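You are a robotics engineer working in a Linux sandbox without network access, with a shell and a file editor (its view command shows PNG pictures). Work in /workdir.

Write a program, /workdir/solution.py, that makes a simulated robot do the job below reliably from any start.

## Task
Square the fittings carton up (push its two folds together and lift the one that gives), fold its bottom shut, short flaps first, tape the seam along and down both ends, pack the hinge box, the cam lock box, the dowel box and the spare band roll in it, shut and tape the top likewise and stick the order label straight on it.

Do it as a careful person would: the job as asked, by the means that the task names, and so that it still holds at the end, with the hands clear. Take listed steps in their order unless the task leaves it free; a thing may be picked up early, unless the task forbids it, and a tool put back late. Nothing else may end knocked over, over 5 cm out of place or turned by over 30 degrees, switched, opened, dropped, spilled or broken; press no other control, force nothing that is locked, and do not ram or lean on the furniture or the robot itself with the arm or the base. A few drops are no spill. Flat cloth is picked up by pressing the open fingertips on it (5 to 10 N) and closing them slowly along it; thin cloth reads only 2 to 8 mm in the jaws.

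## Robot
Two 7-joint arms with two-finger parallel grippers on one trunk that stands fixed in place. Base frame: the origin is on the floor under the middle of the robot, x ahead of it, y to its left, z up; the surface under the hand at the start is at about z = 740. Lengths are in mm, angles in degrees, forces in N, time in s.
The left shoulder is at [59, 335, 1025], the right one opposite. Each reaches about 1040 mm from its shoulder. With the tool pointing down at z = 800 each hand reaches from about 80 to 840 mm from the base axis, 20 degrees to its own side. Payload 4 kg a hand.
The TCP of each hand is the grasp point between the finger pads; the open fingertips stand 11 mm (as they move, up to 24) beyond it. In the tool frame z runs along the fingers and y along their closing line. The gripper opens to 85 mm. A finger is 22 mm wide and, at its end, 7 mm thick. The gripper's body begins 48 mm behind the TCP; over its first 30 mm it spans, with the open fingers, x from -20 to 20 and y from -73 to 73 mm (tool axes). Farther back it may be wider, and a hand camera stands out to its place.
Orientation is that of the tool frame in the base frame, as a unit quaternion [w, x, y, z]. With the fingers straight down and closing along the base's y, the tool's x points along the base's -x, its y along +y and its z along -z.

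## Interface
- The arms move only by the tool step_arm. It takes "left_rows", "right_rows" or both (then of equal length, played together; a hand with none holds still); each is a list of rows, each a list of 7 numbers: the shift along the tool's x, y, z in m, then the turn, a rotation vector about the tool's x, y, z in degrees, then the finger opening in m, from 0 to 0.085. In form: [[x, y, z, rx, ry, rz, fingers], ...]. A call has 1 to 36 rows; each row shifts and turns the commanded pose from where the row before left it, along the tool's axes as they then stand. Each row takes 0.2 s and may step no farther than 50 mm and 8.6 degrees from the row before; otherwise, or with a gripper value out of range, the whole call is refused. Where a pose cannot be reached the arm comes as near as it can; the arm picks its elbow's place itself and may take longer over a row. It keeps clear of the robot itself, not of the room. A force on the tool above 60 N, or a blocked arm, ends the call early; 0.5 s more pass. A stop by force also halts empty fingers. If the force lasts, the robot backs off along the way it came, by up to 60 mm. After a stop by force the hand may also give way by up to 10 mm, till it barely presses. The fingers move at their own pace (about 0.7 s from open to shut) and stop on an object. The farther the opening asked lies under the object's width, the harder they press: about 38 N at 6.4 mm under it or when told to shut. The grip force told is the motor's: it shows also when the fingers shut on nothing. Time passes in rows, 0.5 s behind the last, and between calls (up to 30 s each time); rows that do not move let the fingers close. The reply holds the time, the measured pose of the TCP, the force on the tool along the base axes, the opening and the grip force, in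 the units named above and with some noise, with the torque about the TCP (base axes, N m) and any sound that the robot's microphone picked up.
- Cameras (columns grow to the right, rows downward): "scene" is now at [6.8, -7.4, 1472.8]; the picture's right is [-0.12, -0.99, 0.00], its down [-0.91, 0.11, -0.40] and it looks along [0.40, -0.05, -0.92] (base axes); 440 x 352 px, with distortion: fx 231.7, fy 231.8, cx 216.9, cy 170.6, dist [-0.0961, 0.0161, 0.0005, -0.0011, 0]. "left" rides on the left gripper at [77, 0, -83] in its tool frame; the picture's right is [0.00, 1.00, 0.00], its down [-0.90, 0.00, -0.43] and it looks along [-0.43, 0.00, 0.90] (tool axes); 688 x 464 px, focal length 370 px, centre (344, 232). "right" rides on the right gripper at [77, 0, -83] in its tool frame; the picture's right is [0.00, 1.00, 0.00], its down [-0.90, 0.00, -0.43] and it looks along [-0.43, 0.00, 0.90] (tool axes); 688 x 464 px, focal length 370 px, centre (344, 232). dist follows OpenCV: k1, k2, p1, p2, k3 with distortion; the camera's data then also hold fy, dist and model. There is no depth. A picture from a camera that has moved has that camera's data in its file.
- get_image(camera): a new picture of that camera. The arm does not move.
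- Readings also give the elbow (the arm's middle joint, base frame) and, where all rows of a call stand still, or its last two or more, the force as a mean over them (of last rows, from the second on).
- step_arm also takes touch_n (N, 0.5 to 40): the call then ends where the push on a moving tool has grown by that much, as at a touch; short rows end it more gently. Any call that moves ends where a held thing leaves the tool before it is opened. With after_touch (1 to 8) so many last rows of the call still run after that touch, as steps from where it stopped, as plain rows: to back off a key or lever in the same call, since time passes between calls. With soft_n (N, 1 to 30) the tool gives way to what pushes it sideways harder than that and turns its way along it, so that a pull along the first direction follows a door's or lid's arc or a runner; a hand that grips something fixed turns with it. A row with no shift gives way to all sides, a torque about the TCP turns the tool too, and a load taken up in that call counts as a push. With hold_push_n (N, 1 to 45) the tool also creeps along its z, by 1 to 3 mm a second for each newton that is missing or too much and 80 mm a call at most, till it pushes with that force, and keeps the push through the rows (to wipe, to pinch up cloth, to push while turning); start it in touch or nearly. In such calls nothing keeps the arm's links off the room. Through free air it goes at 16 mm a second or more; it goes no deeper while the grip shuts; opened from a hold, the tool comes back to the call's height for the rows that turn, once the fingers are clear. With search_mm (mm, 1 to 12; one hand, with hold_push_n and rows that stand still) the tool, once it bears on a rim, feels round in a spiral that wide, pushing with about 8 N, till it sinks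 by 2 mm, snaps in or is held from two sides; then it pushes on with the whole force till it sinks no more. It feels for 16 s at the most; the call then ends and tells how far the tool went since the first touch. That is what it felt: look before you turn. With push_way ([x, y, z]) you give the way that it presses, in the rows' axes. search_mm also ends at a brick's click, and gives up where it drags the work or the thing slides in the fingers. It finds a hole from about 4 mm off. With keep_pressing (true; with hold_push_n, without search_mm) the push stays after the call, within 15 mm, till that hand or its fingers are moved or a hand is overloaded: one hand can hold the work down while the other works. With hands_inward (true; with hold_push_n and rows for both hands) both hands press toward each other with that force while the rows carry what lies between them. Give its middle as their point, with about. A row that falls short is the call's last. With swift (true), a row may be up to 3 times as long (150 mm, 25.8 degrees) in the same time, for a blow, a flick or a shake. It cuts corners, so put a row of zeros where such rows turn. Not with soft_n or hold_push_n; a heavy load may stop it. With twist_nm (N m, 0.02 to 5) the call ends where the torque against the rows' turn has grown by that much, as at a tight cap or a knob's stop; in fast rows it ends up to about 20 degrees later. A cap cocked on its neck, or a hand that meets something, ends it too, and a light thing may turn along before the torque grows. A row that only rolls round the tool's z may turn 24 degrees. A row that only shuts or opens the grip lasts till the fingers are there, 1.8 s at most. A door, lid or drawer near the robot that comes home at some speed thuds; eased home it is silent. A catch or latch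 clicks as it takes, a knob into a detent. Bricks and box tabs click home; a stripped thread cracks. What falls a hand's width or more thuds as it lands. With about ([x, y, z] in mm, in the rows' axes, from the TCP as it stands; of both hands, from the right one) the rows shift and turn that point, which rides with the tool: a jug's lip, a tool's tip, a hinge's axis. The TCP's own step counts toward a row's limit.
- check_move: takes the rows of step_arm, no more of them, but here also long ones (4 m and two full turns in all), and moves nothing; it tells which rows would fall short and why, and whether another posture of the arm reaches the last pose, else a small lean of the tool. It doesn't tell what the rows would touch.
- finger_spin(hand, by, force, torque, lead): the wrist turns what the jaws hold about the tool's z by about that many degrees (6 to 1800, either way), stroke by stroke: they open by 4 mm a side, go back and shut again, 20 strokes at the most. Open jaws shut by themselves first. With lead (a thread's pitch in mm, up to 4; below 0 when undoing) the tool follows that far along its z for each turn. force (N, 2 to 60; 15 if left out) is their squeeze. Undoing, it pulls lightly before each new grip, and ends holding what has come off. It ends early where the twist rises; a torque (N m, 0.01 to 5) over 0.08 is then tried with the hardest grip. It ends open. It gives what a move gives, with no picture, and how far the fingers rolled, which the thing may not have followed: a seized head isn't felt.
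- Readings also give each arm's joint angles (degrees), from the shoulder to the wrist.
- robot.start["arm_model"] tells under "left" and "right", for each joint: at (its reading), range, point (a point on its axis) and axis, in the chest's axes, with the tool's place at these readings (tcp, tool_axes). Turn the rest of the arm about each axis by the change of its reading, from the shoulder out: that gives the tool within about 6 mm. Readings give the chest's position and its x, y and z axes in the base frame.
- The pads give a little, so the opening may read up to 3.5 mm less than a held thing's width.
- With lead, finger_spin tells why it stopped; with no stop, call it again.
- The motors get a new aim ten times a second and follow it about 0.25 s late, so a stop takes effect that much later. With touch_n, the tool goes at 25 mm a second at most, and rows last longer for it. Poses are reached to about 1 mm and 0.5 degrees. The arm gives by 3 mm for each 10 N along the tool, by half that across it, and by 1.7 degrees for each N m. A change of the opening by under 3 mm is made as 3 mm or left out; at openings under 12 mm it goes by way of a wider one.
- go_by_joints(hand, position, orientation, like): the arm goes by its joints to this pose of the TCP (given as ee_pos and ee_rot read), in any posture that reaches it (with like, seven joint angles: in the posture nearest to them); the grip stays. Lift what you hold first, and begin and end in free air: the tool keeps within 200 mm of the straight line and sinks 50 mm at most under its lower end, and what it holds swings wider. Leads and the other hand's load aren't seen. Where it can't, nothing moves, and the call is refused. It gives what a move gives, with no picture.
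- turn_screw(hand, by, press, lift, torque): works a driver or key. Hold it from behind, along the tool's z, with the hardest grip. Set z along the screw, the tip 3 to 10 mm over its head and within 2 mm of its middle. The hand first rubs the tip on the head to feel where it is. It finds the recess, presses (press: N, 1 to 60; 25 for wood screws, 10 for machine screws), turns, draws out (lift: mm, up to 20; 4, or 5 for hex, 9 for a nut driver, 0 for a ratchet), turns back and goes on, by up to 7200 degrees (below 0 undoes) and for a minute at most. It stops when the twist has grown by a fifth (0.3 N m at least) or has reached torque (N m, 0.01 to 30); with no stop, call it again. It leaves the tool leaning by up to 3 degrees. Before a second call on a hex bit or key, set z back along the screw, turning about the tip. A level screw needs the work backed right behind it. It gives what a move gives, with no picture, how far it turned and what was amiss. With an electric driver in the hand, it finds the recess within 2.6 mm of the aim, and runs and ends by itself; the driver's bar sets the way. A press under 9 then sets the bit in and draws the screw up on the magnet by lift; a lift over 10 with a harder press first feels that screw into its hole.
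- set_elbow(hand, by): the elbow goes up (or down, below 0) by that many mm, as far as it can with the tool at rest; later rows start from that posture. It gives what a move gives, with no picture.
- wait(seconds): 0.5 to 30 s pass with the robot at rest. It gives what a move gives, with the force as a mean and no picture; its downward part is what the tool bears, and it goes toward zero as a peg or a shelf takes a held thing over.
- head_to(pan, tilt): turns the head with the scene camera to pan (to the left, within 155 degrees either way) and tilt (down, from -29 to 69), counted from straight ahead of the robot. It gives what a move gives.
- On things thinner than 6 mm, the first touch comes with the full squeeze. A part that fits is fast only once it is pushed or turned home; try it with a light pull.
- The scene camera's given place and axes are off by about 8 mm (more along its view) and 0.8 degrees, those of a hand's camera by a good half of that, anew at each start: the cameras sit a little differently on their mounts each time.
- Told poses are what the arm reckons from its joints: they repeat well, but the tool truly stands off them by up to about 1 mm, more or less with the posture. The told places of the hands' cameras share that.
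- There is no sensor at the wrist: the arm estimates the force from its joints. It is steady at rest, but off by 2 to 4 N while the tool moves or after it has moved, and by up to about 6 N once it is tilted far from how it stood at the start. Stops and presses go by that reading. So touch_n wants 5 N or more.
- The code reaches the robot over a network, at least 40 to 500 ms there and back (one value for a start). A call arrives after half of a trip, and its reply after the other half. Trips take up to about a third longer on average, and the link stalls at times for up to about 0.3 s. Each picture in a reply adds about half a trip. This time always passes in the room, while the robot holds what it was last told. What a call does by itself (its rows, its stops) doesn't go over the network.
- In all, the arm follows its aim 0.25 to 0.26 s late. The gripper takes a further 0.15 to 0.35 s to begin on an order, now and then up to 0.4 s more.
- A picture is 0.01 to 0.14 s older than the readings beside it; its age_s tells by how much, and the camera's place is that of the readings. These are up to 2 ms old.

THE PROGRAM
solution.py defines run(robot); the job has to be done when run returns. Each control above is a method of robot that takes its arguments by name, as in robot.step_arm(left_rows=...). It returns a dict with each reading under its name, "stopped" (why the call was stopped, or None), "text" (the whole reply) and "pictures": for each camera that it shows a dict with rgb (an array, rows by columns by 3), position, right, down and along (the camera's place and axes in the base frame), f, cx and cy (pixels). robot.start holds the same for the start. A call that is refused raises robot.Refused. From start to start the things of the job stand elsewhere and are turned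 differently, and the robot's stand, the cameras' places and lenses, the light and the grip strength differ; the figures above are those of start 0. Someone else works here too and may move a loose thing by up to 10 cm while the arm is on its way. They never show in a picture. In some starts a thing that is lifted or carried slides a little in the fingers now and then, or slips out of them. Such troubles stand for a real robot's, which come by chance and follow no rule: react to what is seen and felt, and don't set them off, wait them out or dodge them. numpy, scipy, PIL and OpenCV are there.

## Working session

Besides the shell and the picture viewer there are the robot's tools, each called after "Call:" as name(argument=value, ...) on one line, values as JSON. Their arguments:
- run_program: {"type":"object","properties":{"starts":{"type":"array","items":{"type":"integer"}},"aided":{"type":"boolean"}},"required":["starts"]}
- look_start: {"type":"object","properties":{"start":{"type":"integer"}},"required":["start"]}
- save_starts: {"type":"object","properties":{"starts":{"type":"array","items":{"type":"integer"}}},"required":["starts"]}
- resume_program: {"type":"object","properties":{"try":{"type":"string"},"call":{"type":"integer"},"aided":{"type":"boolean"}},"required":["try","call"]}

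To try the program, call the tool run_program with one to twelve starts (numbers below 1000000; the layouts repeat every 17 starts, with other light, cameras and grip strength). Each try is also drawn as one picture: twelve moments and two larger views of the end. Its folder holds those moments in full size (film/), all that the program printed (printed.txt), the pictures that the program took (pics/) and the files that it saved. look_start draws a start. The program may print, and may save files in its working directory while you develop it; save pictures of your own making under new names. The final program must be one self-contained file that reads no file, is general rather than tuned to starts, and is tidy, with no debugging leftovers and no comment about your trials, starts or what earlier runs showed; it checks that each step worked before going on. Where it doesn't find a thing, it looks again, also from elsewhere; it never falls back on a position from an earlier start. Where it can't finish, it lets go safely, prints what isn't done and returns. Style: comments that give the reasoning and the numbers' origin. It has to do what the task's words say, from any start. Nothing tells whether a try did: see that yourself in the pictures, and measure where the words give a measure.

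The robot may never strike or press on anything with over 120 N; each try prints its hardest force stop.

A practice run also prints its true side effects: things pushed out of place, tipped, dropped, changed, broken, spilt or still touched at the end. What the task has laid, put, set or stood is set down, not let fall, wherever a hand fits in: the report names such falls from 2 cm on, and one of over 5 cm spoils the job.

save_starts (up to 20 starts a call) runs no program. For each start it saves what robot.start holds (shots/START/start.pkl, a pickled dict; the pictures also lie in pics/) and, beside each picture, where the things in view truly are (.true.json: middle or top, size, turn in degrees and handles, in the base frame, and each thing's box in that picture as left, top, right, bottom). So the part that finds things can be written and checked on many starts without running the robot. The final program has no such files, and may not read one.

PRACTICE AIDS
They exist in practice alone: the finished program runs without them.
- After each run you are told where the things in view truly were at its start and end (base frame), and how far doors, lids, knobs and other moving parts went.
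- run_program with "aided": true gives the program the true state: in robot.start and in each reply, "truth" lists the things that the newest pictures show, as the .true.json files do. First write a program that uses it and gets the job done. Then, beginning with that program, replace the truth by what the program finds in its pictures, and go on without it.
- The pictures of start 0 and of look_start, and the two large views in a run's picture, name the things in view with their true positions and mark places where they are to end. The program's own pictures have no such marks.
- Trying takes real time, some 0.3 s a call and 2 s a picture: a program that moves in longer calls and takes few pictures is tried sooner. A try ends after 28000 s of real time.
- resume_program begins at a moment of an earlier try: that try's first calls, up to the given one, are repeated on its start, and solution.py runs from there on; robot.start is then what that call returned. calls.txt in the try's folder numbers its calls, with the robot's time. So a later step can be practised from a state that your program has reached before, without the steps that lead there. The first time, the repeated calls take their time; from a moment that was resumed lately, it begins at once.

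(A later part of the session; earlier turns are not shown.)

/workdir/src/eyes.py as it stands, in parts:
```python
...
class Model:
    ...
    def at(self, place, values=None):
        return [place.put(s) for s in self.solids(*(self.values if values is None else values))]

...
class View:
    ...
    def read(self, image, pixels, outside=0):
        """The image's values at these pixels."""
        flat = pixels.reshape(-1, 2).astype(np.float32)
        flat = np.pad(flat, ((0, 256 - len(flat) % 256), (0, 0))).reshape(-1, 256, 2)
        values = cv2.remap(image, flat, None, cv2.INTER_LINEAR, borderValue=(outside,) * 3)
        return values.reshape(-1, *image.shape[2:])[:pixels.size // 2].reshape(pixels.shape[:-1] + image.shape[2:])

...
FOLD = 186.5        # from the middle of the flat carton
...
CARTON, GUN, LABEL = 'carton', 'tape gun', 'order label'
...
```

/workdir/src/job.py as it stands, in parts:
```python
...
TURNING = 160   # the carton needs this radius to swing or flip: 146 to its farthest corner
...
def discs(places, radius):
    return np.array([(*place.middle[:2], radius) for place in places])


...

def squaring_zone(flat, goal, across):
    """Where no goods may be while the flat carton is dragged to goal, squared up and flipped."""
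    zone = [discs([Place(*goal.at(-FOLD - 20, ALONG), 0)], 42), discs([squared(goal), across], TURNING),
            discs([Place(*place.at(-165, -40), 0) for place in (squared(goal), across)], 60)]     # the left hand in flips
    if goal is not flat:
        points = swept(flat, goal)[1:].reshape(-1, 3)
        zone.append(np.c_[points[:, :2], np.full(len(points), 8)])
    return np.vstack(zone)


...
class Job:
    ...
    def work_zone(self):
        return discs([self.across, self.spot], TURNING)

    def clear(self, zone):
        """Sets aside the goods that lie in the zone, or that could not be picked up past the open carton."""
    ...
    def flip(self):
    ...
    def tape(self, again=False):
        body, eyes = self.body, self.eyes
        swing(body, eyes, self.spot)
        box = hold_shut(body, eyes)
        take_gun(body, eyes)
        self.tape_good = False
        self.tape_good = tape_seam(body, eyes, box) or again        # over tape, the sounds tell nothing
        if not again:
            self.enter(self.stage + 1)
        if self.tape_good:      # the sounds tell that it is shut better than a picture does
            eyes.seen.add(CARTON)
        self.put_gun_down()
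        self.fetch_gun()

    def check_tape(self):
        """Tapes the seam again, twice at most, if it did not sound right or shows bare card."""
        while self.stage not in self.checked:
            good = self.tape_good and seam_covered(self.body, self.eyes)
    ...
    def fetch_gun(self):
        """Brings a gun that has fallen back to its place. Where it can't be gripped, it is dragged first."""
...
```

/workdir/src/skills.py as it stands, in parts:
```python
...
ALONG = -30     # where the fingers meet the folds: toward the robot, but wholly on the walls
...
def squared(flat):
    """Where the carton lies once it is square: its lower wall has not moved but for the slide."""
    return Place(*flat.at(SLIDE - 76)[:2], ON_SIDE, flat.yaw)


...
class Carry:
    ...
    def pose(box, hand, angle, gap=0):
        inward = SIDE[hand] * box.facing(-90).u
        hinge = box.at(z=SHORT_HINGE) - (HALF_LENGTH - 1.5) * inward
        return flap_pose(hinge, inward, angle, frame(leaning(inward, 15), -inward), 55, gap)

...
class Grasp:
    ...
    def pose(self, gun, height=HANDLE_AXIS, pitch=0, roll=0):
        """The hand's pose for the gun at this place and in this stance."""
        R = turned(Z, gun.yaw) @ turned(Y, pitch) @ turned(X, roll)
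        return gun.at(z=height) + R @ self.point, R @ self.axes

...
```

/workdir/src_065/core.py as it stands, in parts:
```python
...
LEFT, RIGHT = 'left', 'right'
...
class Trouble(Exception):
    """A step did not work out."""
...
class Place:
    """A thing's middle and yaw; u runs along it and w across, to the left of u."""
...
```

```bash
cd /workdir && python3 - <<'E'
def sub(f,a,b):
    s=open(f).read(); assert s.count(a)==1,(f,a); open(f,'w').write(s.replace(a,b))
J='src/job.py'
sub(J,'''def squaring_zone(flat, goal, across):
    """Where no goods may be while the flat carton is dragged to goal, squared up and flipped."""
    zone = [discs([Place(*goal.at(-FOLD - 20, ALONG), 0)], 42), discs([squared(goal), across], TURNING),
            discs([Place(*place.at(-165, -40), 0) for place in (squared(goal), across)], 60)]     # the left hand in flips
''','''def flip_zone(box):
    """The ground that the carton and the left hand need for a flip."""
    return np.vstack([discs([box], TURNING), discs([Place(*box.at(-165, -40), 0)], 60)])


def squaring_zone(flat, goal, across):
    """Where no goods may be while the flat carton is dragged to goal, squared up and flipped."""
    zone = [discs([Place(*goal.at(-FOLD - 20, ALONG), 0)], 42), flip_zone(squared(goal)), flip_zone(across)]
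''')
sub(J,'''        return discs([self.across, self.spot], TURNING)
''','''        return np.vstack([flip_zone(self.across), discs([self.spot], TURNING)])
''')
sub(J,'''            self.fetch_gun()

    def run(self):''','''            self.fetch_gun()
        if 0 < self.stage < 7:
            self.clear(self.work_zone())

    def run(self):''')
E
cat > src/e9.py <<'E'


_restore = restore
def restore(job):
    _restore(job); del job.eyes.place[GUN]; job.body.aim[RIGHT] = (*job.body.pose(RIGHT), 85)
    step = job.steps[5][1]; first = [1]
    def s():
        if first and first.pop(): raise Trouble('TEST')
        job.labelled = True
    job.steps[5] = ('test', s)
E
grep "^== 5" runs/066_start211/log.txt | head -1; c=$(grep "^== 5" runs/066_start211/log.txt | head -1 | awk '{print $NF}'); ./res.sh 066_start211 $c e9
```

```text
== 5 turn it over call 196
```

```bash
cd /workdir && ls && cat mk.sh && wc -l src/*.py && cat src/e9.py && cat src/state.py | head -60
```

```text
__pycache__
cs.py
dev
ed.py
ends.py
ev.sh
fake.py
feas.py
feas2.py
fit.py
fit2.py
fv.sh
kin.py
lab.py
last.sh
lay.py
lg.sh
m.py
mk.sh
pics
res.sh
runs
see.sh
sh.sh
shots
solution.py
solution_065.bak
src
src_047
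src_050
src_054
src_056
src_058
src_059
src_060
src_062
src_064
src_065
src_old
start0
sub.py
summ.py
summ2.py
t1.py
t10.py
t11.py
t12.py
t13.py
t14.py
t15.py
t16.py
t17.py
t18.py
t19.py
t2.py
t20.py
t21.py
t22.py
t23.py
t24.py
t25.py
t26.py
t3.py
t4.py
t5.py
t6.py
t9.py
tables.json
ut.py
v
vt.py
#!/bin/bash
cd /workdir; cat $(for f in "$@"; do echo src/$f.py; done) > solution.py; python3 -m py_compile solution.py
   438 src/core.py
   156 src/dbg.py
    18 src/e1.py
    21 src/e2.py
    20 src/e3.py
    18 src/e4.py
    23 src/e5.py
    19 src/e6.py
    15 src/e7.py
    23 src/e8.py
    10 src/e9.py
   624 src/eyes.py
   409 src/job.py
    38 src/job0.py
    33 src/plan.py
    21 src/rec.py
   971 src/skills.py
     1 src/state.py
     4 src/stop5.py
    14 src/vis.py
  2876 total


_restore = restore
def restore(job):
    _restore(job); del job.eyes.place[GUN]; job.body.aim[RIGHT] = (*job.body.pose(RIGHT), 85)
    step = job.steps[5][1]; first = [1]
    def s():
        if first and first.pop(): raise Trouble('TEST')
        job.labelled = True
    job.steps[5] = ('test', s)
STATE = {'job': {'stage': 5, 'surveyed': True, 'labelled': False, 'across': ('P', 642.0, 120.0, 864.0, -90.0), 'spot': ('P', 606.0, 120.0, 864.0, -25.0), 'gun_home': ('P', 580.0358470355218, -262.81735035007034, 740.0, 0.1721627704215568), 'label_way': None, 'tape_good': True, 'checked': [], 'retaped': [], 'maybe_inside': [], 'lost': [], 'flaws': [], 'failures': [0, 0, 0, 0, 0, 0, 0, 0, 0, 0, 0]}, 'ids': {'carton': 5, 'tape gun': 0, 'order label': 0, 'hinge box': 0, 'cam lock box': 0, 'dowel box': 0, 'spare band roll': 0}, 'eyes': {'error': {'scene': ('A', [2.588372956340121, -1.8259002603541938, -1.2280636070074522, 0.315574463613667, 0.4090143904214117, 0.16433920252123219]), 'left': ('A', [0.5412111565703883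, -2.2411442276714264, -5.834797715984776, 0.3089351739739913, 0.038928819251796296, -0.3375478395472543]), 'right': ('A', [2.6839573198608218, 2.2601730855419953, 0.6540801424174331, 0.14438149651159773, 0.05756541639379588, -0.1455033203275702])}, 'front': 434, 'right': -596, 'left': 604, 'leaflet': [(812.9599999999999, -263.0), (847.36, 167.0)], 'tint': {'scene': ('A', [1.086737036705017, 0.9819360375404358, 0.9316005706787109]), 'left': ('A', [1.044358491897583, 0.991075873374939, 0.963414192199707]), 'right': ('A', [1.0680819749832153, 0.9937801957130432, 0.9375463128089905])}, 'level': ('A', [-0.7973619214348756, 0.0007458649270297511, 0.4026439624923004]), 'place': {'carton': ('P', 605.1263821651818, 117.66865260627162, 864.0, -24.55667658830598), 'order label': ('P', 545.775011091168, -393.7982616243005, 815.0, -352.2253452073432), 'hinge box': ('P', 674.0052055685103, 402.9968950938737, 740.0, -143.14699464666595), 'cam lock box': ('P', 532.6452289767817, 429.7309523963911, 740.0, -113.06956038963278), 'dowel box': ('P', 507.0, 544.0, 740.0, 0.0), 'spare band roll': ('P', 861.5062667465255, 281.943798394284, 740.0, 3.7773541763039056), 'tape gun': ('P', 579.8199815740757, -263.2148192468879, 740.0, -0.2825397631918937)}, 'values': {'carton': None, 'tape gun': ('A', []), 'order label': ('A', []), 'hinge box': ('A', []), 'cam lock box': ('A', []), 'dowel box': None, 'spare band roll': ('A', [])}}, 'aim': {'left': (('A', [639.097007795542, 221.1291203876329, 1029.511826384212]), ('A', [[-0.2938687466058748, -0.9095506140598137, -0.29386874660587486], [-0.6431494070340826, 0.4155931670076106, -0.6431494070340825], [0.7071067811865475, 5.83650913468724e-18, -0.7071067811865477]]), 60), 'right': (('A', [578.8201040948079, -262.8210034341981, 1016.9889739215915]), ('A',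 [[0.9998774794020387, 0.0030048026715462635, 0.01536220509990966], [0.0030044480846959662, -0.9999954855702629, 4.6160603313850144e-05], [0.015362274451818281, -3.1092086888615305e-19, -0.9998819932990433]]), 50)}, 'carrying': {}, 'width': {'left': 44.5, 'right': 22.0}, 'wall': -741, 'call': 196}
```

Call:
resume_program(try="065_start211", call=264)

```text
start 211: the program ran to its end; ended at 998 s after 98 calls; force stops 0; side effects: none; picture: runs/067_start211/film.png
truly, at the start (base frame, mm): fittings carton middle [572.0, 152.0, 742.0], turned -93.0 degrees; hinge box middle [675.0, 403.0, 757.0], turned -143.0 degrees; fittings carton inside top [530.0, 155.0, 818.0], turned -93.0 degrees; cam lock box middle [534.0, 429.0, 755.0], turned 67.0 degrees; dowel box middle [538.0, 319.0, 756.0], turned 161.0 degrees; spare band roll middle [861.0, 282.0, 751.0], turned 56.0 degrees; order label middle [546.0, -393.0, 815.0], turned -82.0 degrees; fittings carton back bottom flap middle [478.0, 7.0, 751.0], turned to 0.0 degrees (shut 90.0, open 0.0); fittings carton left bottom flap middle [492.0, 192.0, 748.0], turned to 0.0 degrees (shut 90.0, open 0.0); fittings carton left wall middle [574.0, 187.0, 748.0], turned to 2.0 degrees (shut 90.0, open 0.0); fittings carton back wall middle [564.0, 3.0, 751.0], turned to 178.0 degrees (shut 90.0, open 0.0); fittings carton front bottom flap middle [486.0, 157.0, 742.0], turned to 0.0 degrees (shut 90.0, open 0.0); fittings carton left top flap middle [656.0, 183.0, 748.0], turned to 0.0 degrees (shut 90.0, open 0.0); fittings carton front top flap middle [658.0, 148.0, 742.0], turned to 0.0 degrees (shut 90.0, open 0.0); fittings carton back top flap middle [650.0, -2.0, 751.0], turned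 to 0.0 degrees (shut 90.0, open 0.0); red tape gun middle [618.0, -245.0, 769.0], turned 0.0 degrees
truly, at the end (base frame, mm): fittings carton middle [572.0, 47.0, 864.0], turned -25.0 degrees; hinge box middle [675.0, 403.0, 757.0], turned -143.0 degrees; fittings carton inside top [604.0, 117.0, 906.0], turned -25.0 degrees; cam lock box middle [534.0, 429.0, 755.0], turned 67.0 degrees; dowel box middle [506.0, 544.0, 756.0], turned 180.0 degrees; spare band roll middle [861.0, 282.0, 751.0], turned 56.0 degrees; order label middle [546.0, -393.0, 815.0], turned -82.0 degrees; fittings carton left bottom flap middle [537.0, 148.0, 908.0], turned to 90.0 degrees (shut 90.0, open 0.0); fittings carton left wall middle [503.0, 164.0, 864.0], turned to 89.7 degrees (shut 90.0, open 0.0); fittings carton back bottom flap middle [621.0, 152.0, 912.0], turned to 90.3 degrees (shut 90.0, open 0.0); fittings carton back wall middle [637.0, 187.0, 864.0], turned to 90.3 degrees (shut 90.0, open 0.0); order label dispenser middle [596.0, -386.0, 777.0], turned -82.0 degrees; fittings carton front bottom flap middle [588.0, 82.0, 912.0], turned to 90.3 degrees (shut 90.0, open 0.0); fittings carton left top flap middle [503.0, 164.0, 782.0], turned to -0.0 degrees (shut 90.0, open 0.0); red tape gun middle [620.0, -246.0, 769.0], turned 0.0 degrees; fittings carton right bottom flap middle [671.0, 86.0, 908.0], turned to 90.0 degrees (shut 90.0, open 0.0)
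truly, parts that move: fittings carton back bottom flap turns from 90 (shut) to 0 (open) degrees: 0 at the start, 0 to 90.3 on the way, 90.3 at the end; fittings carton left bottom flap turns from 90 (shut) to 0 (open) degrees: 0 at the start, 0 to 128 on the way, 90 at the end; fittings carton left wall turns from 90 (shut) to 0 (open) degrees: 2 at the start, 2 to 135 on the way, 89.7 at the end; fittings carton back wall turns from 90 (shut) to 0 (open) degrees: 178 at the start, 45 to 178 on the way, 90.3 at the end; fittings carton front bottom flap turns from 90 (shut) to 0 (open) degrees: 0 at the start, 0 to 90.6 on the way, 90.3 at the end; fittings carton left top flap turns from 90 (shut) to 0 (open) degrees: 0 at the start, 0 to 0 on the way, -0 at the end; fittings carton front top flap turns from 90 (shut) to 0 (open) degrees: 0 at the start, -1.1 to 3.3 on the way, 1.2 at the end; fittings carton back top flap turns from 90 (shut) to 0 (open) degrees: 0 at the start, -0.8 to 1.1 on the way, 0.2 at the end
Trying to test: TEST.
The carton is packed, taped and labelled.
```

```bash
cd /workdir && cat src/core.py
```

```text
"""Squares up, folds, tapes, packs and labels the fittings carton with two arms.

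Each thing is known as a few convex solids of one colour. Their outlines are fitted to the pictures before every
step, since things may be moved. The carton goes through a fixed row of forms, so the same fit checks that the
last step worked and, after a mishap, tells where to go on. Lengths are in mm, angles in degrees, forces in N.
"""
import math
import re
from contextlib import suppress
from itertools import product

import cv2
import numpy as np
from scipy.optimize import least_squares
from scipy.spatial import KDTree
from scipy.spatial.distance import cdist
from scipy.spatial.transform import Rotation

LEFT, RIGHT = 'left', 'right'
HANDS = (LEFT, RIGHT)
SIDE = {LEFT: 1, RIGHT: -1}
X, Y, Z = np.eye(3)
TABLE = 740.0


class Trouble(Exception):
    """A step did not work out."""


class Slipped(Trouble):
    """What a hand carried has left its fingers."""


class FellShort(Trouble):
    """A hand did not get where it was sent."""


class Refusal(Trouble):
    """The robot would not make a move."""


def expect(good, what):
    if not good:
        raise Trouble(what)


# ---------------------------------------------------------------- geometry

def vec(*a):
    return np.array(a, float)


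def norm(v):
    return float(np.linalg.norm(v))


def unit(v):
    return np.asarray(v, float) / norm(v)


def sin(a):
    return math.sin(math.radians(a))


def cos(a):
    return math.cos(math.radians(a))


def wrap(a, period=360):
    return (a + period / 2) % period - period / 2


def heading(yaw):
    return vec(cos(yaw), sin(yaw), 0)


def yaw_of(v):
    return math.degrees(math.atan2(v[1], v[0]))


def turned(axis, angle):
    return Rotation.from_rotvec(unit(axis) * math.radians(angle)).as_matrix()


def rotvec(R):
    return Rotation.from_matrix(R).as_rotvec()


def matrix(rv):
    return Rotation.from_rotvec(rv).as_matrix()


def skew(vectors):
    """The matrices of the cross products with these vectors."""
    return np.tensordot(vectors, [[[0, 0, 0], [0, 0, -1], [0, 1, 0]], [[0, 0, 1], [0, 0, 0], [-1, 0, 0]],
                                  [[0, -1, 0], [1, 0, 0], [0, 0, 0]]], 1)


def frame(z, x):
    """Tool axes with the fingers along z and the camera on the side of x."""
    z = unit(z)
    x = unit(x - z * (z @ x))
    return np.column_stack([x, np.cross(z, x), z])


def leaning(way, angle):
    """Direction of fingers that point down and, by angle, toward way."""
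    return -Z * cos(angle) + way * sin(angle)


def tip_length(opening):
    """How far the fingertips stand beyond the TCP; they swing on an arc."""
    return float(np.interp(opening, [0, 20, 40, 60, 85], [23, 23.5, 21.8, 18, 10.3]))


def by_tip(point, R, opening=0):
    """The pose that has the middle between the fingertips at point."""
    return point - R[:, 2] * tip_length(opening), R, opening


def shifted(pose, by):
    return (pose[0] + by,) + tuple(pose[1:])


def despite(slide, pose):
    """The pose that brings a thing which has slid in the fingers to where it would be at pose."""
    R = pose[1] @ turned(Y, -slide[2])
    return (pose[0] - R @ (slide[0], 0, slide[1]), R) + tuple(pose[2:])


class Place:
    """A thing's middle and yaw; u runs along it and w across, to the left of u."""

    def __init__(self, x, y, z, yaw):
        self.middle, self.yaw = vec(x, y, z), yaw
        self.u, self.w = heading(yaw), heading(yaw + 90)

    def at(self, u=0, w=0, z=0):
        return self.middle + u * self.u + w * self.w + z * Z

    def put(self, points):
        """From the thing's own axes into the robot's."""
        return self.middle + points @ np.array([self.u, self.w, Z])

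    def near(self, other, mm, deg):
        return norm((other.middle - self.middle)[:2]) < mm and abs(wrap(other.yaw - self.yaw, 180)) < deg

    def but(self, z=None, yaw=None):
        return Place(*self.middle[:2], self.middle[2] if z is None else z, self.yaw if yaw is None else yaw)

    def toward(self, other, f):
        return Place(*self.middle + f * (other.middle - self.middle), self.yaw + f * (other.yaw - self.yaw))

    def facing(self, yaw):
        """The same place of a symmetric thing, with u as near to yaw as can be."""
        return self.but(yaw=yaw + wrap(self.yaw - yaw, 180))


# ---------------------------------------------------------------- the arms

UPPER_ARM, FOREARM, WRIST = 421.0, 315.0, 308.0     # by the arm model; the last is from the wrist's bend to the TCP
END_MARGIN = vec(20, 15, 20, 6, 20, 12, 20)         # degrees that each joint should stay off its ends
NEAR, FAR = 250, 730    # wrist to shoulder, with the elbow at the ends of its range


class Arm:
    """Kinematics from the robot's own arm model, to choose poses that it can follow."""

    def __init__(self, model, chest):
        self.q0 = vec(*model['at'])
        self.limit, self.middle = np.max(model['range'], 1), np.mean(model['range'], 1)
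        self.points = np.array(model['point']) + chest
        self.axes = np.array([unit(a) for a in model['axis']])
        self.cross = skew(self.axes)
        self.tcp = vec(*model['tcp']) + chest
        self.tool = matrix(rotvec(np.array(model['tool_axes']).T))
        self.shoulder = self.points[1]
        self.wall = -700        # y of the wall on the right

    def forward(self, q):
        R, t, points, axes = np.eye(3), np.zeros(3), [], []
        for p, a, K, d in zip(self.points, self.axes, self.cross, np.radians(q - self.q0)):
            points.append(R @ p + t)
            axes.append(R @ a)
            R = R @ (np.eye(3) + math.sin(d) * K + (1 - math.cos(d)) * K @ K)
            t = points[-1] - R @ p
        return R @ self.tcp + t, R @ self.tool, np.array(points), np.array(axes)

    def _jacobian(self, q):
        p, R, points, axes = self.forward(q)
        return p, R, np.vstack([np.einsum('ijk,ik->ji', skew(axes), p - points) / 300, axes.T])

    def follow(self, q, pose):
        """The joints at pose and the miss in mm, if the arm goes there from q by the least joint motion, as it does."""
        for _ in range(12):
            p, R, J = self._jacobian(q)
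            miss = np.r_[(pose[0] - p) / 300, rotvec(pose[1] @ R.T)]
            if norm(miss) < .005:
                break
            dq = J.T @ np.linalg.solve(J @ J.T + 1e-4 * np.eye(6), miss * min(1, .25 / norm(miss)))
            q = np.clip(q + np.degrees(dq), -self.limit + 2 * self.middle, self.limit)
        return q, 300 * norm(miss)

    def swivel(self, q):
        """How far the elbow is swung outward from straight up, about the line from shoulder to wrist."""
        points = self.forward(q)[2]
        line = unit(points[5] - points[1])
        up = unit(Z - line * line[2])
        elbow = points[3] - points[1]
        return math.degrees(math.atan2(elbow @ np.cross(up, line) * np.sign(self.shoulder[1]), elbow @ up))

    def postures(self, pose, bend=1):
        """Joint angles for a pose with the elbow swung out by various angles, and the wrist bent that way (1 or -1).

        They are worked out for an arm without its small offsets, which stands straight up at zero, and then refined."""
        out = pose[0] - WRIST * pose[1][:, 2] - self.shoulder
        line, d = unit(out), np.clip(norm(out), NEAR, FAR)
        up = unit(Z - line * line[2])
        along = (d * d + UPPER_ARM ** 2 - FOREARM ** 2) / (2 * d)
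        _, upright, _, axes = self.forward(np.zeros(7))
        for swivel in (0, 15, 28, 40, 52, 65, 80):
            aside = cos(swivel) * up + sin(swivel) * np.cross(up, line) * np.sign(self.shoulder[1])
            elbow = along * line + math.sqrt(UPPER_ARM ** 2 - along ** 2) * aside
            upper, fore = frame(elbow, line), frame(d * line - elbow, -elbow)
            a, b, c = Rotation.from_matrix(fore.T @ pose[1] @ upright.T).as_euler('ZYZ', True)
            q = vec(*Rotation.from_matrix(upper).as_euler('ZYZ', True), math.degrees(math.acos(upper[:, 2] @ fore[:, 2])),
                    a + 90 - 90 * bend, bend * b, c + 90 - 90 * bend)
            q, miss = self.follow(wrap(q) * np.sign(axes.sum(1)), pose)
            if miss < 2 and (abs(q - self.middle) < self.limit - self.middle - 3).all():
                yield q

    def strain(self, q, poses):
        """How badly the arm follows the poses from q: misses, joints near their ends, the elbow near the wall
        or the table, inward or far out, the upper arm so upright that the shoulder may go over, and the forearm turned over."""
        worst = 0
        for pose in poses:
            q, miss = self.follow(q, pose)
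            ends = np.maximum(0, abs(q - self.middle) - (self.limit - self.middle - END_MARGIN))
            swivel, joints = self.swivel(q), self.forward(q)[2]
            wall = max(0, self.wall + 90 - joints[:, 1].min(), TABLE + 190 - joints[3, 2])
            worst = max(worst, max(0, miss - 2) + (ends ** 2).sum() / 15 + (wall / 8) ** 2
                        + (max(0, 10 - swivel) / 8) ** 2 + (max(0, swivel - 50) / 20) ** 2
                        + (np.clip(16 - q[1], 0, 22) / 3.5) ** 2 + (max(0, abs(q[4]) - 105) / 12) ** 2)
        return worst

    def room(self, *poses):
        """The least margin of the poses in mm: to the wrist's reach, and at 4 mm a degree to the end of its bend."""
        margins = []
        for p, R, *_ in poses:
            out = p - WRIST * R[:, 2] - self.shoulder
            d = np.clip(norm(out), NEAR, FAR)
            elbow = math.acos((FOREARM ** 2 + d * d - UPPER_ARM ** 2) / (2 * FOREARM * d))
            bend = math.degrees(math.acos(unit(out) @ R[:, 2]) - .8 * elbow)
            margins += [FAR - norm(out), norm(out) - NEAR - 20, 4 * (self.limit[5] - bend)]
        return min(margins)

    def within_reach(self, pose):
        """The pose, shifted toward or away from the shoulder as far as it needs."""
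        out = unit(pose[0] - WRIST * pose[1][:, 2] - self.shoulder)
        tries = [shifted(pose, d * out) for d in (0, -15, 15, -30, 30, -50, 50, -75, 75, -100, 100, -130)]
        return max(tries, key=lambda t: min(self.room(t), 15))


class Body:
    """The robot, moved by absolute poses (position, axes, opening); None leaves a part as it is."""

    def __init__(self, robot):
        self.robot, self.now = robot, dict(robot.start)
        chest = vec(*self.now['chest position'])
        self.arm = {h: Arm(self.now['arm_model'][h], chest) for h in HANDS}
        self.aim = {h: (*self.pose(h), self.opening(h)) for h in HANDS}
        self.carrying, self.width = {}, {}      # by hand: the name of the thing, and the opening on it
        self.grasp, self.heard = None, ''       # how the gun is held; the sounds of late

    def call(self, name, **arguments):
        try:
            reply = getattr(self.robot, name)(**arguments)
        except self.robot.Refused as refusal:
            raise Refusal(f'the robot refused {name}: {refusal}')
        self.now.update(reply)
        self.heard += ' '.join(re.findall('heard:(.*)', reply['text']))
        stop = reply.get('stopped') or ''
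        if stop:    # any stop sets the aims of both hands to where they are
            self.aim = {h: (*self.pose(h), self.aim[h][2]) for h in HANDS}
        for h in self.carrying:
            if ('left the tool' in stop and h + ' hand' in stop or self.now[h + '_grip_force'] < 4
                    or self.opening(h) < self.width[h] / 2 - 1):
                raise Slipped(f'the {self.carrying.pop(h)} slipped out of the fingers')
        return reply

    def hold(self, hand, name):
        self.carrying[hand], self.width[hand] = name, self.opening(hand)

    def pose(self, hand):
        w, x, y, z = self.now[hand + '_ee_rot']
        return vec(*self.now[hand + '_ee_pos']), Rotation.from_quat([x, y, z, w]).as_matrix()

    def opening(self, hand):
        return self.now[hand + '_opening']

    def joints(self, hand):
        return vec(*self.now[hand + '_joint angles'])

    def lag(self, hand):
        """How far the tool is held off its aim: about 0.7 mm per newton, and less noisy than the force."""
        return self.pose(hand)[0] - self.aim[hand][0]

    def wait(self, seconds):
        self.call('wait', seconds=seconds)

    def _rows(self, ways, mm, deg):
        """Cuts ways of equal length into steps of at most mm and deg."""
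        rows, last = [], dict(self.aim)
        for goals in zip(*ways.values()):
            legs, n = {}, 1
            for h, goal in zip(ways, goals):
                new = tuple(a if b is None else b for a, b in zip(last[h], (*goal, None, None)))
                shift, turn = new[0] - last[h][0], rotvec(last[h][1].T @ new[1])
                n = max(n, math.ceil(max(norm(shift) / mm, math.degrees(norm(turn)) / deg) - 1e-6))
                legs[h], last[h] = (last[h], shift, turn, new[2]), new
            rows += [{h: (old[0] + shift * k / n, old[1] @ matrix(turn * k / n), opening)
                      for h, (old, shift, turn, opening) in legs.items()} for k in range(1, n + 1)]
        return rows

    def move(self, mm=40, deg=7, rest=1, touch=None, **ways):
        """Moves the named hands together through a pose or a list of poses each.

        Returns whether it ended at a touch."""
        ways = {h: way if isinstance(way, list) else [way] for h, way in ways.items()}
        rows = self._rows(ways, mm, deg)
        rows += rows[-1:] * rest
        stops = 0
        while rows:
            before, batch = dict(self.aim), {h + '_rows': [] for h in rows[0]}
            for row in rows[:36]:
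                for h, (p, R, opening) in row.items():
                    p0, R0, _ = self.aim[h]
                    step = [*R0.T @ (p - p0) / 1000, *np.degrees(rotvec(R0.T @ R)), min(opening, 85) / 1000]
                    batch[h + '_rows'].append([float(v) for v in step])
                    self.aim[h] = row[h]
            stop = self.call('step_arm', **batch, **({'touch_n': touch} if touch else {}))['stopped']
            if not stop:
                rows = rows[36:]
                continue
            if touch and 'as much as was asked' in stop:
                return True
            expect('left the tool' in stop and stops < 4, stop)
            # Two fingertips that only rested on card count as a grip too: go on from there.
            stops += 1
            done = re.search(r'row (\d+)', stop)
            rows = [{**before, **row} for row in rows[min(int(done[1]) if done else len(rows), len(rows), 36) - 1:]]
            rows = self._rows({h: [rows[0][h]] for h in HANDS}, mm, deg) + rows[1:]
        short = [h for h in ways if norm(self.lag(h)) > 24]
        for h in short:
            self.aim[h] = (*self.pose(h), self.aim[h][2])
        if short:
            raise FellShort(f'the {short[0]} hand did not get where it was sent')
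        return False

    def feel(self, **ways):
        """Moves slowly where nothing should be, and stops at a push of 12 N, well over the reading's drift."""
        expect(not self.move(mm=5, deg=3, touch=12, **ways), 'something is in the way')

    def shift(self, mm=40, rest=1, **shifts):
        self.move(mm=mm, rest=rest, **{h: (self.aim[h][0] + by,) for h, by in shifts.items()})

    def grip(self, hand, opening):
        self.move(rest=3, **{hand: (None, None, opening)})

    def route(self, hand, goal):
        """The strain and the poses of a way to goal through free air, rolling the way round that suits the wrist."""
        arm, (p0, R0, _) = self.arm[hand], self.aim[hand]
        axis = np.cross(R0[:, 2], goal[1][:, 2])
        tilt = axis / (norm(axis) + 1e-9) * math.atan2(norm(axis), R0[:, 2] @ goal[1][:, 2])
        roll = yaw_of(((matrix(tilt) @ R0).T @ goal[1])[:, 0])
        routes = []
        for r in (roll, roll - math.copysign(360, roll)):
            way = [arm.within_reach((p0 + f * (goal[0] - p0), matrix(f * tilt) @ R0 @ turned(Z, f * r), *goal[2:]))
                   for f in np.arange(1, 8) / 8] + [goal]
            routes.append((arm.strain(self.joints(hand), way) + abs(r) / 100, way))
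            if routes[0][0] < 4:
                break
        return min(routes, key=lambda route: route[0])

    def by_joints(self, hand, pose, like):
        """Where that is refused, the arm has to find a posture as it goes."""
        try:
            self.call('go_by_joints', hand=hand, position=pose[0].tolist(), like=like.tolist(),
                      orientation=np.roll(Rotation.from_matrix(pose[1]).as_quat(), 1).tolist())
            self.aim[hand] = (*pose[:2], self.aim[hand][2])
        except Refusal:
            pass

    def settle(self, hand, poses):
        """In free air: takes the posture from which the arm follows these poses best, if that gains anything."""
        arm, q, here = self.arm[hand], self.joints(hand), self.aim[hand]
        now = arm.strain(q, poses)
        if now < 2:
            return
        options = [(arm.strain(other, poses) + norm(other - q) / 100, other, here)
                   for bend in (1, -1) for other in arm.postures(here, bend)
                   if abs(other - q).max() < 100 or norm(arm.forward((q + other) / 2)[0] - here[0]) < 70]
        # Turning the wrist over swings the tool wide, so that is done high over the table and away from the other hand.
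        raised = [arm.within_reach(shifted(here, f * max(0, 1150 - here[0][2]) * Z)) for f in (1, .5)]
        high = next((pose for pose in raised if arm.strain(q, [(p, here[1]) for p in np.linspace(here[0], pose[0], 6)])
                     < arm.strain(q, [here]) + 15), here)
        alone = all(norm(high[0] - self.aim[h][0]) > 220 for h in HANDS if h != hand)
        if alone and hand not in self.carrying and min([now] + [option[0] for option in options]) > 8:
            options += [(arm.strain(other, [here] + poses) + 5, other, high)
                        for bend in (1, -1) for other in arm.postures(high, bend)]
        strain, best, pose = min(options, key=lambda option: option[0], default=(now, q, here))
        if strain < now - 1:
            if pose is not here:
                self.move(**{hand: pose})
            self.by_joints(hand, pose, best)
            if pose is not here:
                self.move(rest=2, **{hand: here})

    def fly(self, **goals):
        """Takes each hand through free air to a pose, or to the first of a list, ready for the rest of it."""
        goals = {h: goal if isinstance(goal, list) else [goal] for h, goal in goals.items()}
        ways = {}
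        for h, poses in goals.items():
            strain, ways[h] = self.route(h, poses[0])
            if strain > 9:
                self.settle(h, ways[h] + poses[1:])
        try:
            self.move(mm=48, deg=8.4, rest=2, **ways)
        except FellShort:
            # A joint has come to its end. High over the table, an empty hand may go on by its joints.
            for h, (goal, *_) in goals.items():
                postures = list(self.arm[h].postures(goal))
                if postures and h not in self.carrying and min(goal[0][2], self.aim[h][0][2]) > TABLE + 200:
                    self.by_joints(h, goal, min(postures, key=lambda q: self.arm[h].strain(q, [goal])))
            self.move(rest=2, **{h: poses[0] for h, poses in goals.items()})
        for h, poses in goals.items():
            self.settle(h, poses)
            self.aim[h] = (*self.pose(h), self.aim[h][2])       # relative rows add up small errors
```

```bash
cd /workdir && cat src/job.py
```

```text
# ---------------------------------------------------------------- where to work

TURNING = 160   # the carton needs this radius to swing or flip: 146 to its farthest corner


def clearance(discs, points):
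    """The least gap between discs on the table (x, y, radius) and points."""
    return (cdist(points[:, :2], discs[:, :2]) - discs[:, 2]).min()


def discs(places, radius):
    return np.array([(*place.middle[:2], radius) for place in places])


def work_spots(body, eyes):
    """Where to stand the carton: across for flips and packing, and more or less lengthwise for taping,
    whose way uses up most of the right arm's reach."""
    right, left = body.arm[RIGHT], body.arm[LEFT]
    fixed, goods = eyes.points(GUN, LABEL), [eyes.points(name) for name in GOODS]

    def space(x, y, front, back):
        """Goods can be moved, so they only count a little."""
        disc = vec(x, y, TURNING)[None]
        gap = min(x - eyes.front - front, eyes.to_leaflet(vec(x, y)) - back, clearance(disc, fixed))
        narrow = max(0, y + TURNING + 200 - eyes.left)      # the strip that is left for them
        return 3 * min(gap, 15) - 6 * sum(clearance(disc, points) < 0 for points in goods) - abs(y - 40) / 10 - narrow / 2

    def taping(x, y, yaw):
        boxes = [Place(x, y, z, yaw) for z in (ON_FLAPS, ON_BOTTOM)]
        p, R = gun_pose(boxes[0], -117, -9, LEAN)
        off_left_arm = norm((p - 115 * R[:, 0] - left.shoulder)[:2]) - 90       # the end of the gun's handle
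        return min(min(right.room(gun_pose(b, 150, DOWN, 0), gun_pose(b, 118, 15, 0), gun_pose(b, -117, -9, LEAN),
                                  gun_pose(b, -145, DOWN, 30)), left.room(beside_pose(b)), off_left_arm) for b in boxes)

    def strain(x, y, yaw):
        ways = [[gun_pose(Place(x, y, z, yaw), *point) for point in TAPE_WAY] for z in (ON_FLAPS, ON_BOTTOM)]
        return max(min((right.strain(q, way) for q in right.postures(way[0])), default=100) for way in ways)

    def turning(x, y):
        low = Place(x, y, ON_BOTTOM, -90)
        return min(Carry(body, low.but(z=ON_SIDE), low, True, True).margin,
                   left.room(pack_pose(low, 55, 0, 0, 200), pack_pose(low, 55, -25, -17, 68)) + 20)

    grid = [(x, y) for x in eyes.front + np.arange(100, 300, 12) for y in range(-80, 221, 20)]
    # The gun's roll stands out 205 behind the middle at the height of the leaflet's foot.
    spaces = sorted(((space(x, y, 125, 205), x, y) for x, y in grid), reverse=True)
    expect(spaces[0][0] > -120, 'there is no room to work')
    spots = sorted(((room + min(taping(x, y, yaw), 60) - abs(yaw + 10) / 2, x, y, yaw)
                    for room, x, y in spaces[:110] for yaw in range(-25, 6, 5)), reverse=True)
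    _, x, y, yaw = max(spots[:30:2], key=lambda spot: spot[0] - strain(*spot[1:]))
    spaces = sorted(((space(*spot, 95, TURNING) - norm(vec(x, y) - spot) / 10, *spot) for spot in grid), reverse=True)
    across = max(spaces[:70:2], key=lambda s: s[0] + turning(*s[1:]))[1:]
    return Place(*across, ON_FLAPS, -90), Place(x, y, ON_FLAPS, yaw)


def swept(start, goal):
    """Points on the flat carton's outline as it is first shifted and then turned from start to goal."""
    corners = sheet((-FOLD, FOLD), (-124.5, 124.5), (0, 0))
    outline = np.linspace(corners, corners[[1, 3, 0, 2]], 13)[:12].reshape(-1, 3)
    between = goal.but(yaw=start.yaw)
    places = [start.toward(between, f) for f in np.linspace(0, 1, 5)] + [between.toward(goal, f) for f in np.linspace(0, 1, 6)]
    return np.array([place.put(outline) for place in places])


def flip_zone(box):
    """The ground that the carton and the left hand need for a flip."""
    return np.vstack([discs([box], TURNING), discs([Place(*box.at(-165, -40), 0)], 60)])


def squaring_zone(flat, goal, across):
    """Where no goods may be while the flat carton is dragged to goal, squared up and flipped."""
    zone = [discs([Place(*goal.at(-FOLD - 20, ALONG), 0)], 42), flip_zone(squared(goal)), flip_zone(across)]
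    if goal is not flat:
        points = swept(flat, goal)[1:].reshape(-1, 3)
        zone.append(np.c_[points[:, :2], np.full(len(points), 8)])
    return np.vstack(zone)


def squaring_place(body, eyes, across):
    """Where to square the carton up: as it lies, or dragged to where fingers fit at its folds and it is in good reach."""
    flat = eyes.place[CARTON]
    fixed, goods = eyes.points(GUN, LABEL), [eyes.points(name)[::3] for name in GOODS]
    fixed_discs = np.c_[fixed[::2, :2], np.zeros(len(fixed[::2]))]

    def gaps(outline):
        return min(clearance(fixed_discs, outline), eyes.to_leaflet(outline).min())

    def merit(goal):
        left, right = fold_poses(goal)
        lying = squared(goal)
        needs = [hand_gap(right, fixed) - 6, clearance(discs([lying], TURNING), fixed),
                 eyes.to_leaflet(lying.middle) - TURNING, min(goal.at(u, -48)[0] for u in (-FOLD, FOLD)) - eyes.front - 20,
                 body.arm[LEFT].room(shifted(left, 65 * Z)) - 5, body.arm[RIGHT].room(shifted(right, 65 * Z)) - 5]
        return (5 * sum(min(need, 0) for need in needs) - norm((lying.middle - across.middle)[:2]) / 4
                - max(0, abs(goal.yaw + 90) - 12) * 4 - (goal is not flat) * (20 + norm(goal.middle - flat.middle) / 10))

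    def on_the_way(goal):
        outlines, zone = swept(flat, goal), squaring_zone(flat, goal, across)
        scrape = min(0, gaps(outlines.reshape(-1, 3)) - min(gaps(outlines[0]) - 1, 8))
        return 10 * scrape - 15 * sum(clearance(zone, points) < 0 for points in goods)

    goals = [Place(*flat.middle + (dx, dy, 0), yaw) for dx in range(-150, 76, 15) for dy in range(-120, 136, 15)
             for yaw in {np.clip(flat.yaw, -100, -80), -90}]
    return max([flat] + sorted(goals, key=merit)[-120:], key=lambda goal: merit(goal) + on_the_way(goal))


# ---------------------------------------------------------------- the job

MISHAPS = (Trouble, LookupError, ValueError, ArithmeticError, cv2.error)    # the others: from a scene that makes no sense
# Folded short flaps and tape hardly change the outline, and neither suffers from being done twice.
REPEATABLE = (2, 4, 7, 9)
TRIES = 9       # for each step; packing alone has four things that may slip


class Job:
    """The form that the carton is in tells which step comes next."""

    def __init__(self, robot):
        self.body = Body(robot)
        self.eyes = Eyes(self.body)
        self.stage, self.surveyed, self.labelled = 0, False, False
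        self.across = self.spot = self.gun_home = self.label_way = None
        self.tape_good, self.checked, self.retaped = False, [], []
        self.maybe_inside, self.lost, self.flaws, self.failures = [], [], [], [0] * len(FORMS)
        self.steps = [
            ('square the carton up', self.square), ('stand it bottom up', self.flip),
            ('fold the short bottom flaps', self.short_flaps), ('fold the long bottom flaps', self.long_flaps),
            ('tape the bottom', self.tape), ('turn it over', self.turn_over), ('stand it upright', self.flip),
            ('pack it and fold the short top flaps', self.pack), ('fold the long top flaps', self.long_flaps),
            ('tape the top', self.tape), ('stick the label on', self.label)]

    def enter(self, stage, place=None):
        """Notes the form that a step has left the carton in; the next look checks it."""
        eyes, self.stage = self.eyes, stage
        eyes.note(CARTON, place or eyes.place[CARTON], FORMS[stage])
        eyes.stances[CARTON] = [FORMS[stage]]
        eyes.seen.discard(CARTON)

    def loose_goods(self):
        return [name for name in GOODS if name in self.eyes.place]

    def work_zone(self):
        return np.vstack([flip_zone(self.across), discs([self.spot], TURNING)])

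    def clear(self, zone):
        """Sets aside the goods that lie in the zone, or that could not be picked up past the open carton."""
        body, eyes = self.body, self.eyes
        carton = np.vstack([dots(s) for s in FORMS[7].at(self.across.but(z=ON_BOTTOM))])
        in_the_way = [name for name in self.loose_goods() if clearance(zone, eyes.points(name)) < 0
                      or self.stage <= 7 and pick_poses(body, eyes, name, carton)[0] < 8]
        for name in sorted(in_the_way, key=lambda n: -pick_poses(body, eyes, n, eyes.others(n))[0]):
            park(body, eyes, RIGHT)
            take_good(body, eyes, name)
            set_aside(body, eyes, np.vstack([zone, discs([self.across], TURNING + 35)]))

    def square(self):
        body, eyes = self.body, self.eyes
        if not self.surveyed:
            survey(body, eyes)
            missing = find(body, eyes, GUN, LABEL, *GOODS)
            expect(not missing, 'not in sight: ' + ', '.join(missing))
            expect(look_over(body, eyes, GUN) > LIKELY, f'the {GUN} is not as expected')
            self.surveyed = True
        self.gun_home = eyes.place[GUN]
        self.across, self.spot = work_spots(body, eyes)
        flat = eyes.place[CARTON]
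        goal = squaring_place(body, eyes, self.across)
        self.clear(np.vstack([squaring_zone(flat, goal, self.across), self.work_zone()]))
        if goal is not flat:
            drag(body, eyes, goal)
        square_up(body, eyes)
        self.enter(1, squared(eyes.place[CARTON]))

    def flip(self):
        body, eyes, start = self.body, self.eyes, self.eyes.place[CARTON]
        # If it has tumbled so that its taped end is the near one, the flip stands it bottom up again.
        stage = 5 if self.stage == 6 and abs(wrap(start.yaw + 90)) > 90 else self.stage + 1
        end = self.across.but(z=FORMS[stage].height)
        if Carry(body, start, end, True, True).margin < 15:
            swing(body, eyes, self.across)
        carry(body, eyes, end, flip=True)
        self.enter(stage, end)

    def short_flaps(self):
        swing(self.body, self.eyes, self.across)
        fold_short_flaps(self.body, self.eyes)
        self.enter(self.stage + 1)

    def long_flaps(self):
        swing(self.body, self.eyes, self.spot)
        fold_long_flaps(self.body, self.eyes)
        self.enter(self.stage + 1)

    def tape(self, again=False):
        body, eyes = self.body, self.eyes
        swing(body, eyes, self.spot)
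        box = hold_shut(body, eyes)
        take_gun(body, eyes)
        self.tape_good = False
        self.tape_good = tape_seam(body, eyes, box) or again        # over tape, the sounds tell nothing
        if not again:
            self.enter(self.stage + 1)
        if self.tape_good:      # the sounds tell that it is shut better than a picture does
            eyes.seen.add(CARTON)
        self.put_gun_down()
        self.fetch_gun()

    def check_tape(self):
        """Tapes the seam again, twice at most, if it did not sound right or shows bare card."""
        while self.stage not in self.checked:
            good = self.tape_good and seam_covered(self.body, self.eyes)
            if good or self.retaped.count(self.stage) == 2:
                self.checked.append(self.stage)
                self.flaws += ['the tape does not cover the whole seam'] * (not good)
            else:
                self.retaped.append(self.stage)
                self.tape(again=True)

    def turn_over(self):
        self.check_tape()
        swing(self.body, self.eyes, self.across)
        self.flip()

    def make_way(self, gap):
        """Slides the carton off a thing that has landed beside it; gap tells the fingers' room from given obstacles."""
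        body, eyes, box = self.body, self.eyes, self.eyes.place[CARTON]
        walls, others = eyes.points(CARTON)[1:], eyes.others(CARTON)[::3]

        def merit(shift):
            return min(gap(walls + shift), 10) + min(cdist((walls + shift)[::4], others).min(), 20) - norm(shift) / 30

        shifts = [far * heading(way) for far in (50, 90, 130) for way in range(0, 360, 30)]
        shifts = [s for s in shifts if eyes.room(box.middle + s) > 85
                  and Carry(body, box, Place(*box.middle + s, box.yaw), abs(wrap(box.yaw, 180)) > 47, False).margin > 0]
        expect(shifts, 'there is no room to move the carton')
        swing(body, eyes, Place(*box.middle + max(shifts, key=merit), box.yaw))

    def make_room(self, name):
        """A good that slipped may have landed too near another or the carton for the fingers."""
        body, eyes = self.body, self.eyes

        def gap(obstacles):
            return pick_poses(body, eyes, name, obstacles)[0]

        if gap(eyes.others(name)) > 0:
            return
        neighbour = max([CARTON, *self.loose_goods()], key=lambda other: gap(eyes.others(name, other)) - 99 * (other == name))
        if neighbour == CARTON:
            self.make_way(gap)
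            neighbour = name
        take_good(body, eyes, neighbour)
        set_aside(body, eyes, discs([self.across], TURNING + 35))
        swing(body, eyes, self.across)

    def put_gun_down(self):
        """Back in its place if the right hand holds it the right way up; else plate down on a free spot, to be taken anew."""
        body, eyes = self.body, self.eyes
        hand = LEFT if body.carrying.get(LEFT) == GUN else RIGHT
        if body.grasp.quarter == 2:
            hand = hand_gun_over(body, eyes, hand)
        home = hand == RIGHT and body.grasp.quarter == 0 and body.arm[hand].room(body.grasp.laying(self.gun_home, 110)) > -10
        if lay_gun(body, eyes, hand, self.gun_home if home else free_gun_spot(body, eyes, hand)) and home:
            eyes.note(GUN, self.gun_home, GUN_MODEL)
            if eyes.look(GUN, hand) or look_over(body, eyes, GUN):
                return
            del eyes.place[GUN]
        park(body, eyes, hand)

    def gun_is_home(self):
        return GUN in self.eyes.place and self.eyes.model[GUN] is GUN_MODEL

    def fetch_gun(self):
        """Brings a gun that has fallen back to its place. Where it can't be gripped, it is dragged first."""
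        body, eyes = self.body, self.eyes
        for _ in range(6):
            if self.gun_is_home():
                return
            find_fallen_gun(body, eyes)
            if pick_gun_up(body, eyes):
                self.put_gun_down()
            else:
                drag_gun(body, eyes)
        raise Trouble('the tape gun is not back in its place')

    def locate(self, *names):
        """Finds these things anew. A good that shows inside the open carton is packed; so is one that slipped over it
        and does not show outside. Returns those that are not found."""
        eyes = self.eyes
        missing = find(self.body, eyes, *names)
        for name in set(names) & set(GOODS):
            inside = (name in self.maybe_inside if name in missing
                      else self.stage == 7 and self.over_carton(eyes.place[name].middle, 0))
            self.lost = [other for other in self.lost if other != name] + [name] * (name in missing and not inside)
            if inside or name in missing:
                eyes.place.pop(name, None)
        return missing

    def over_carton(self, point, margin):
        box = self.eyes.place[CARTON]
        return abs((point - box.middle) @ box.u) < HALF_LENGTH + margin and abs((point - box.middle) @ box.w) < HALF_WIDTH + margin

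    def pack_loose_goods(self):
        body, eyes = self.body, self.eyes
        for name in self.loose_goods():
            self.make_room(name)
            body.fly(right=watch_pose(body, eyes.place[CARTON]))
            take_good(body, eyes, name)
            try:
                put_good(body, eyes)
            except Slipped:
                if self.over_carton(body.pose(LEFT)[0], 60):
                    self.maybe_inside.append(name)
                raise

    def pack(self):
        swing(self.body, self.eyes, self.across)
        self.pack_loose_goods()
        if self.lost:       # they may have been hidden by the others
            self.locate(*self.lost)
            self.pack_loose_goods()
        self.short_flaps()

    def label(self):
        body, eyes = self.body, self.eyes
        if LEFT not in body.carrying and (self.label_way is None or not find_label(body, eyes)):
            self.check_tape()
            swing(body, eyes, label_spot(body, eyes.place[CARTON].facing(0), -70))
            self.label_way = take_label(body, eyes)
        if LEFT in body.carrying:
            stick_label(body, eyes, self.label_way)
            park(body, eyes, LEFT)
        label = find_label(body, eyes)
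        expect(label, 'the label is not on the carton')
        press_label(body, label)
        self.labelled = True
        self.flaws += ['the label is not straight'] * bool(abs(wrap(label.yaw - eyes.place[CARTON].yaw, 180)) > 8)

    def let_go(self):
        """Backs both hands off whatever they touch, lays down the gun or a good, and parks."""
        body, eyes = self.body, self.eyes
        body.aim = {h: (*body.pose(h), body.aim[h][2] if h in body.carrying else body.opening(h)) for h in HANDS}
        for h in sorted(HANDS, key=lambda h: -body.aim[h][0][2]):
            if h not in body.carrying and body.opening(h) < 30 and body.now[h + '_grip_force'] > 8:
                body.grip(h, body.opening(h) + 12)
            p, R, _ = body.aim[h]
            back = p - 35 * R[:, 2] * (h not in body.carrying)
            up = max(0, 1060 + 120 * (body.carrying.get(h) == GUN) - p[2])
            with suppress(FellShort):
                body.move(mm=20, **{h: [(back, R), body.arm[h].within_reach((back + up * Z, R))]})
        park(body, eyes, LEFT)
        if GUN in body.carrying.values():
            self.put_gun_down()
        park(body, eyes, RIGHT)
        if body.carrying.get(LEFT) in GOODS:
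            set_aside(body, eyes, self.work_zone())

    def take_stock(self):
        """Finds out how things stand: the last step may have failed, or done its work all the same."""
        eyes, stage = self.eyes, self.stage
        if not self.surveyed:
            return
        # Each step begins with a look, so it either has not begun or started from the right form.
        begun = CARTON in eyes.seen
        packing = stage == 7 and self.loose_goods()
        eyes.stances[CARTON] = FORMS[stage:stage + 2 - bool(packing)] if begun else FORMS[stage - 1:stage + 1]
        if FORMS[6] in eyes.stances[CARTON] or stage == 7 and len(self.loose_goods()) == len(GOODS):
            eyes.stances[CARTON] = FORMS[5:8]       # it may have tumbled either way in a flip
        missing = self.locate(CARTON, *[GUN] * self.gun_is_home(), *self.loose_goods(), *[LABEL] * (self.label_way is None))
        expect(CARTON not in missing, 'the carton is in none of the forms that it should have')
        found = FORMS.index(eyes.model[CARTON])
        if found < stage or not (begun and stage in REPEATABLE):
            self.stage, eyes.stances[CARTON] = found, [FORMS[found]]
        if GUN in missing:
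            del eyes.place[GUN]
        if self.failures[-1] < 4:       # the label needs no gun
            self.fetch_gun()
        if 0 < self.stage < 7:
            self.clear(self.work_zone())

    def run(self):
        sound = True
        while not self.labelled:
            stage = self.stage
            try:
                if not sound:
                    self.let_go()
                    self.take_stock()
                    sound, stage = True, self.stage
                self.steps[stage][1]()
            except MISHAPS as trouble:
                print(f'Trying to {self.steps[stage][0]}: {trouble}.')
                sound = False
                self.failures[stage] += 1
                if self.failures[stage] == TRIES:
                    break
        try:
            self.let_go()
        except MISHAPS as trouble:
            print(f'Clearing the hands: {trouble}.')
        undone = [] if self.labelled else [name for name, _ in self.steps[self.stage:]]
        undone += self.flaws + [f'the {name} was dropped and not found again' for name in self.lost]
        undone += [f'the {GUN} is not back in its place'] * (self.surveyed and not self.gun_is_home())
        print('Not done: ' + '; '.join(undone) + '.' if undone else 'The carton is packed, taped and labelled.')


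def run(robot):
    Job(robot).run()
```

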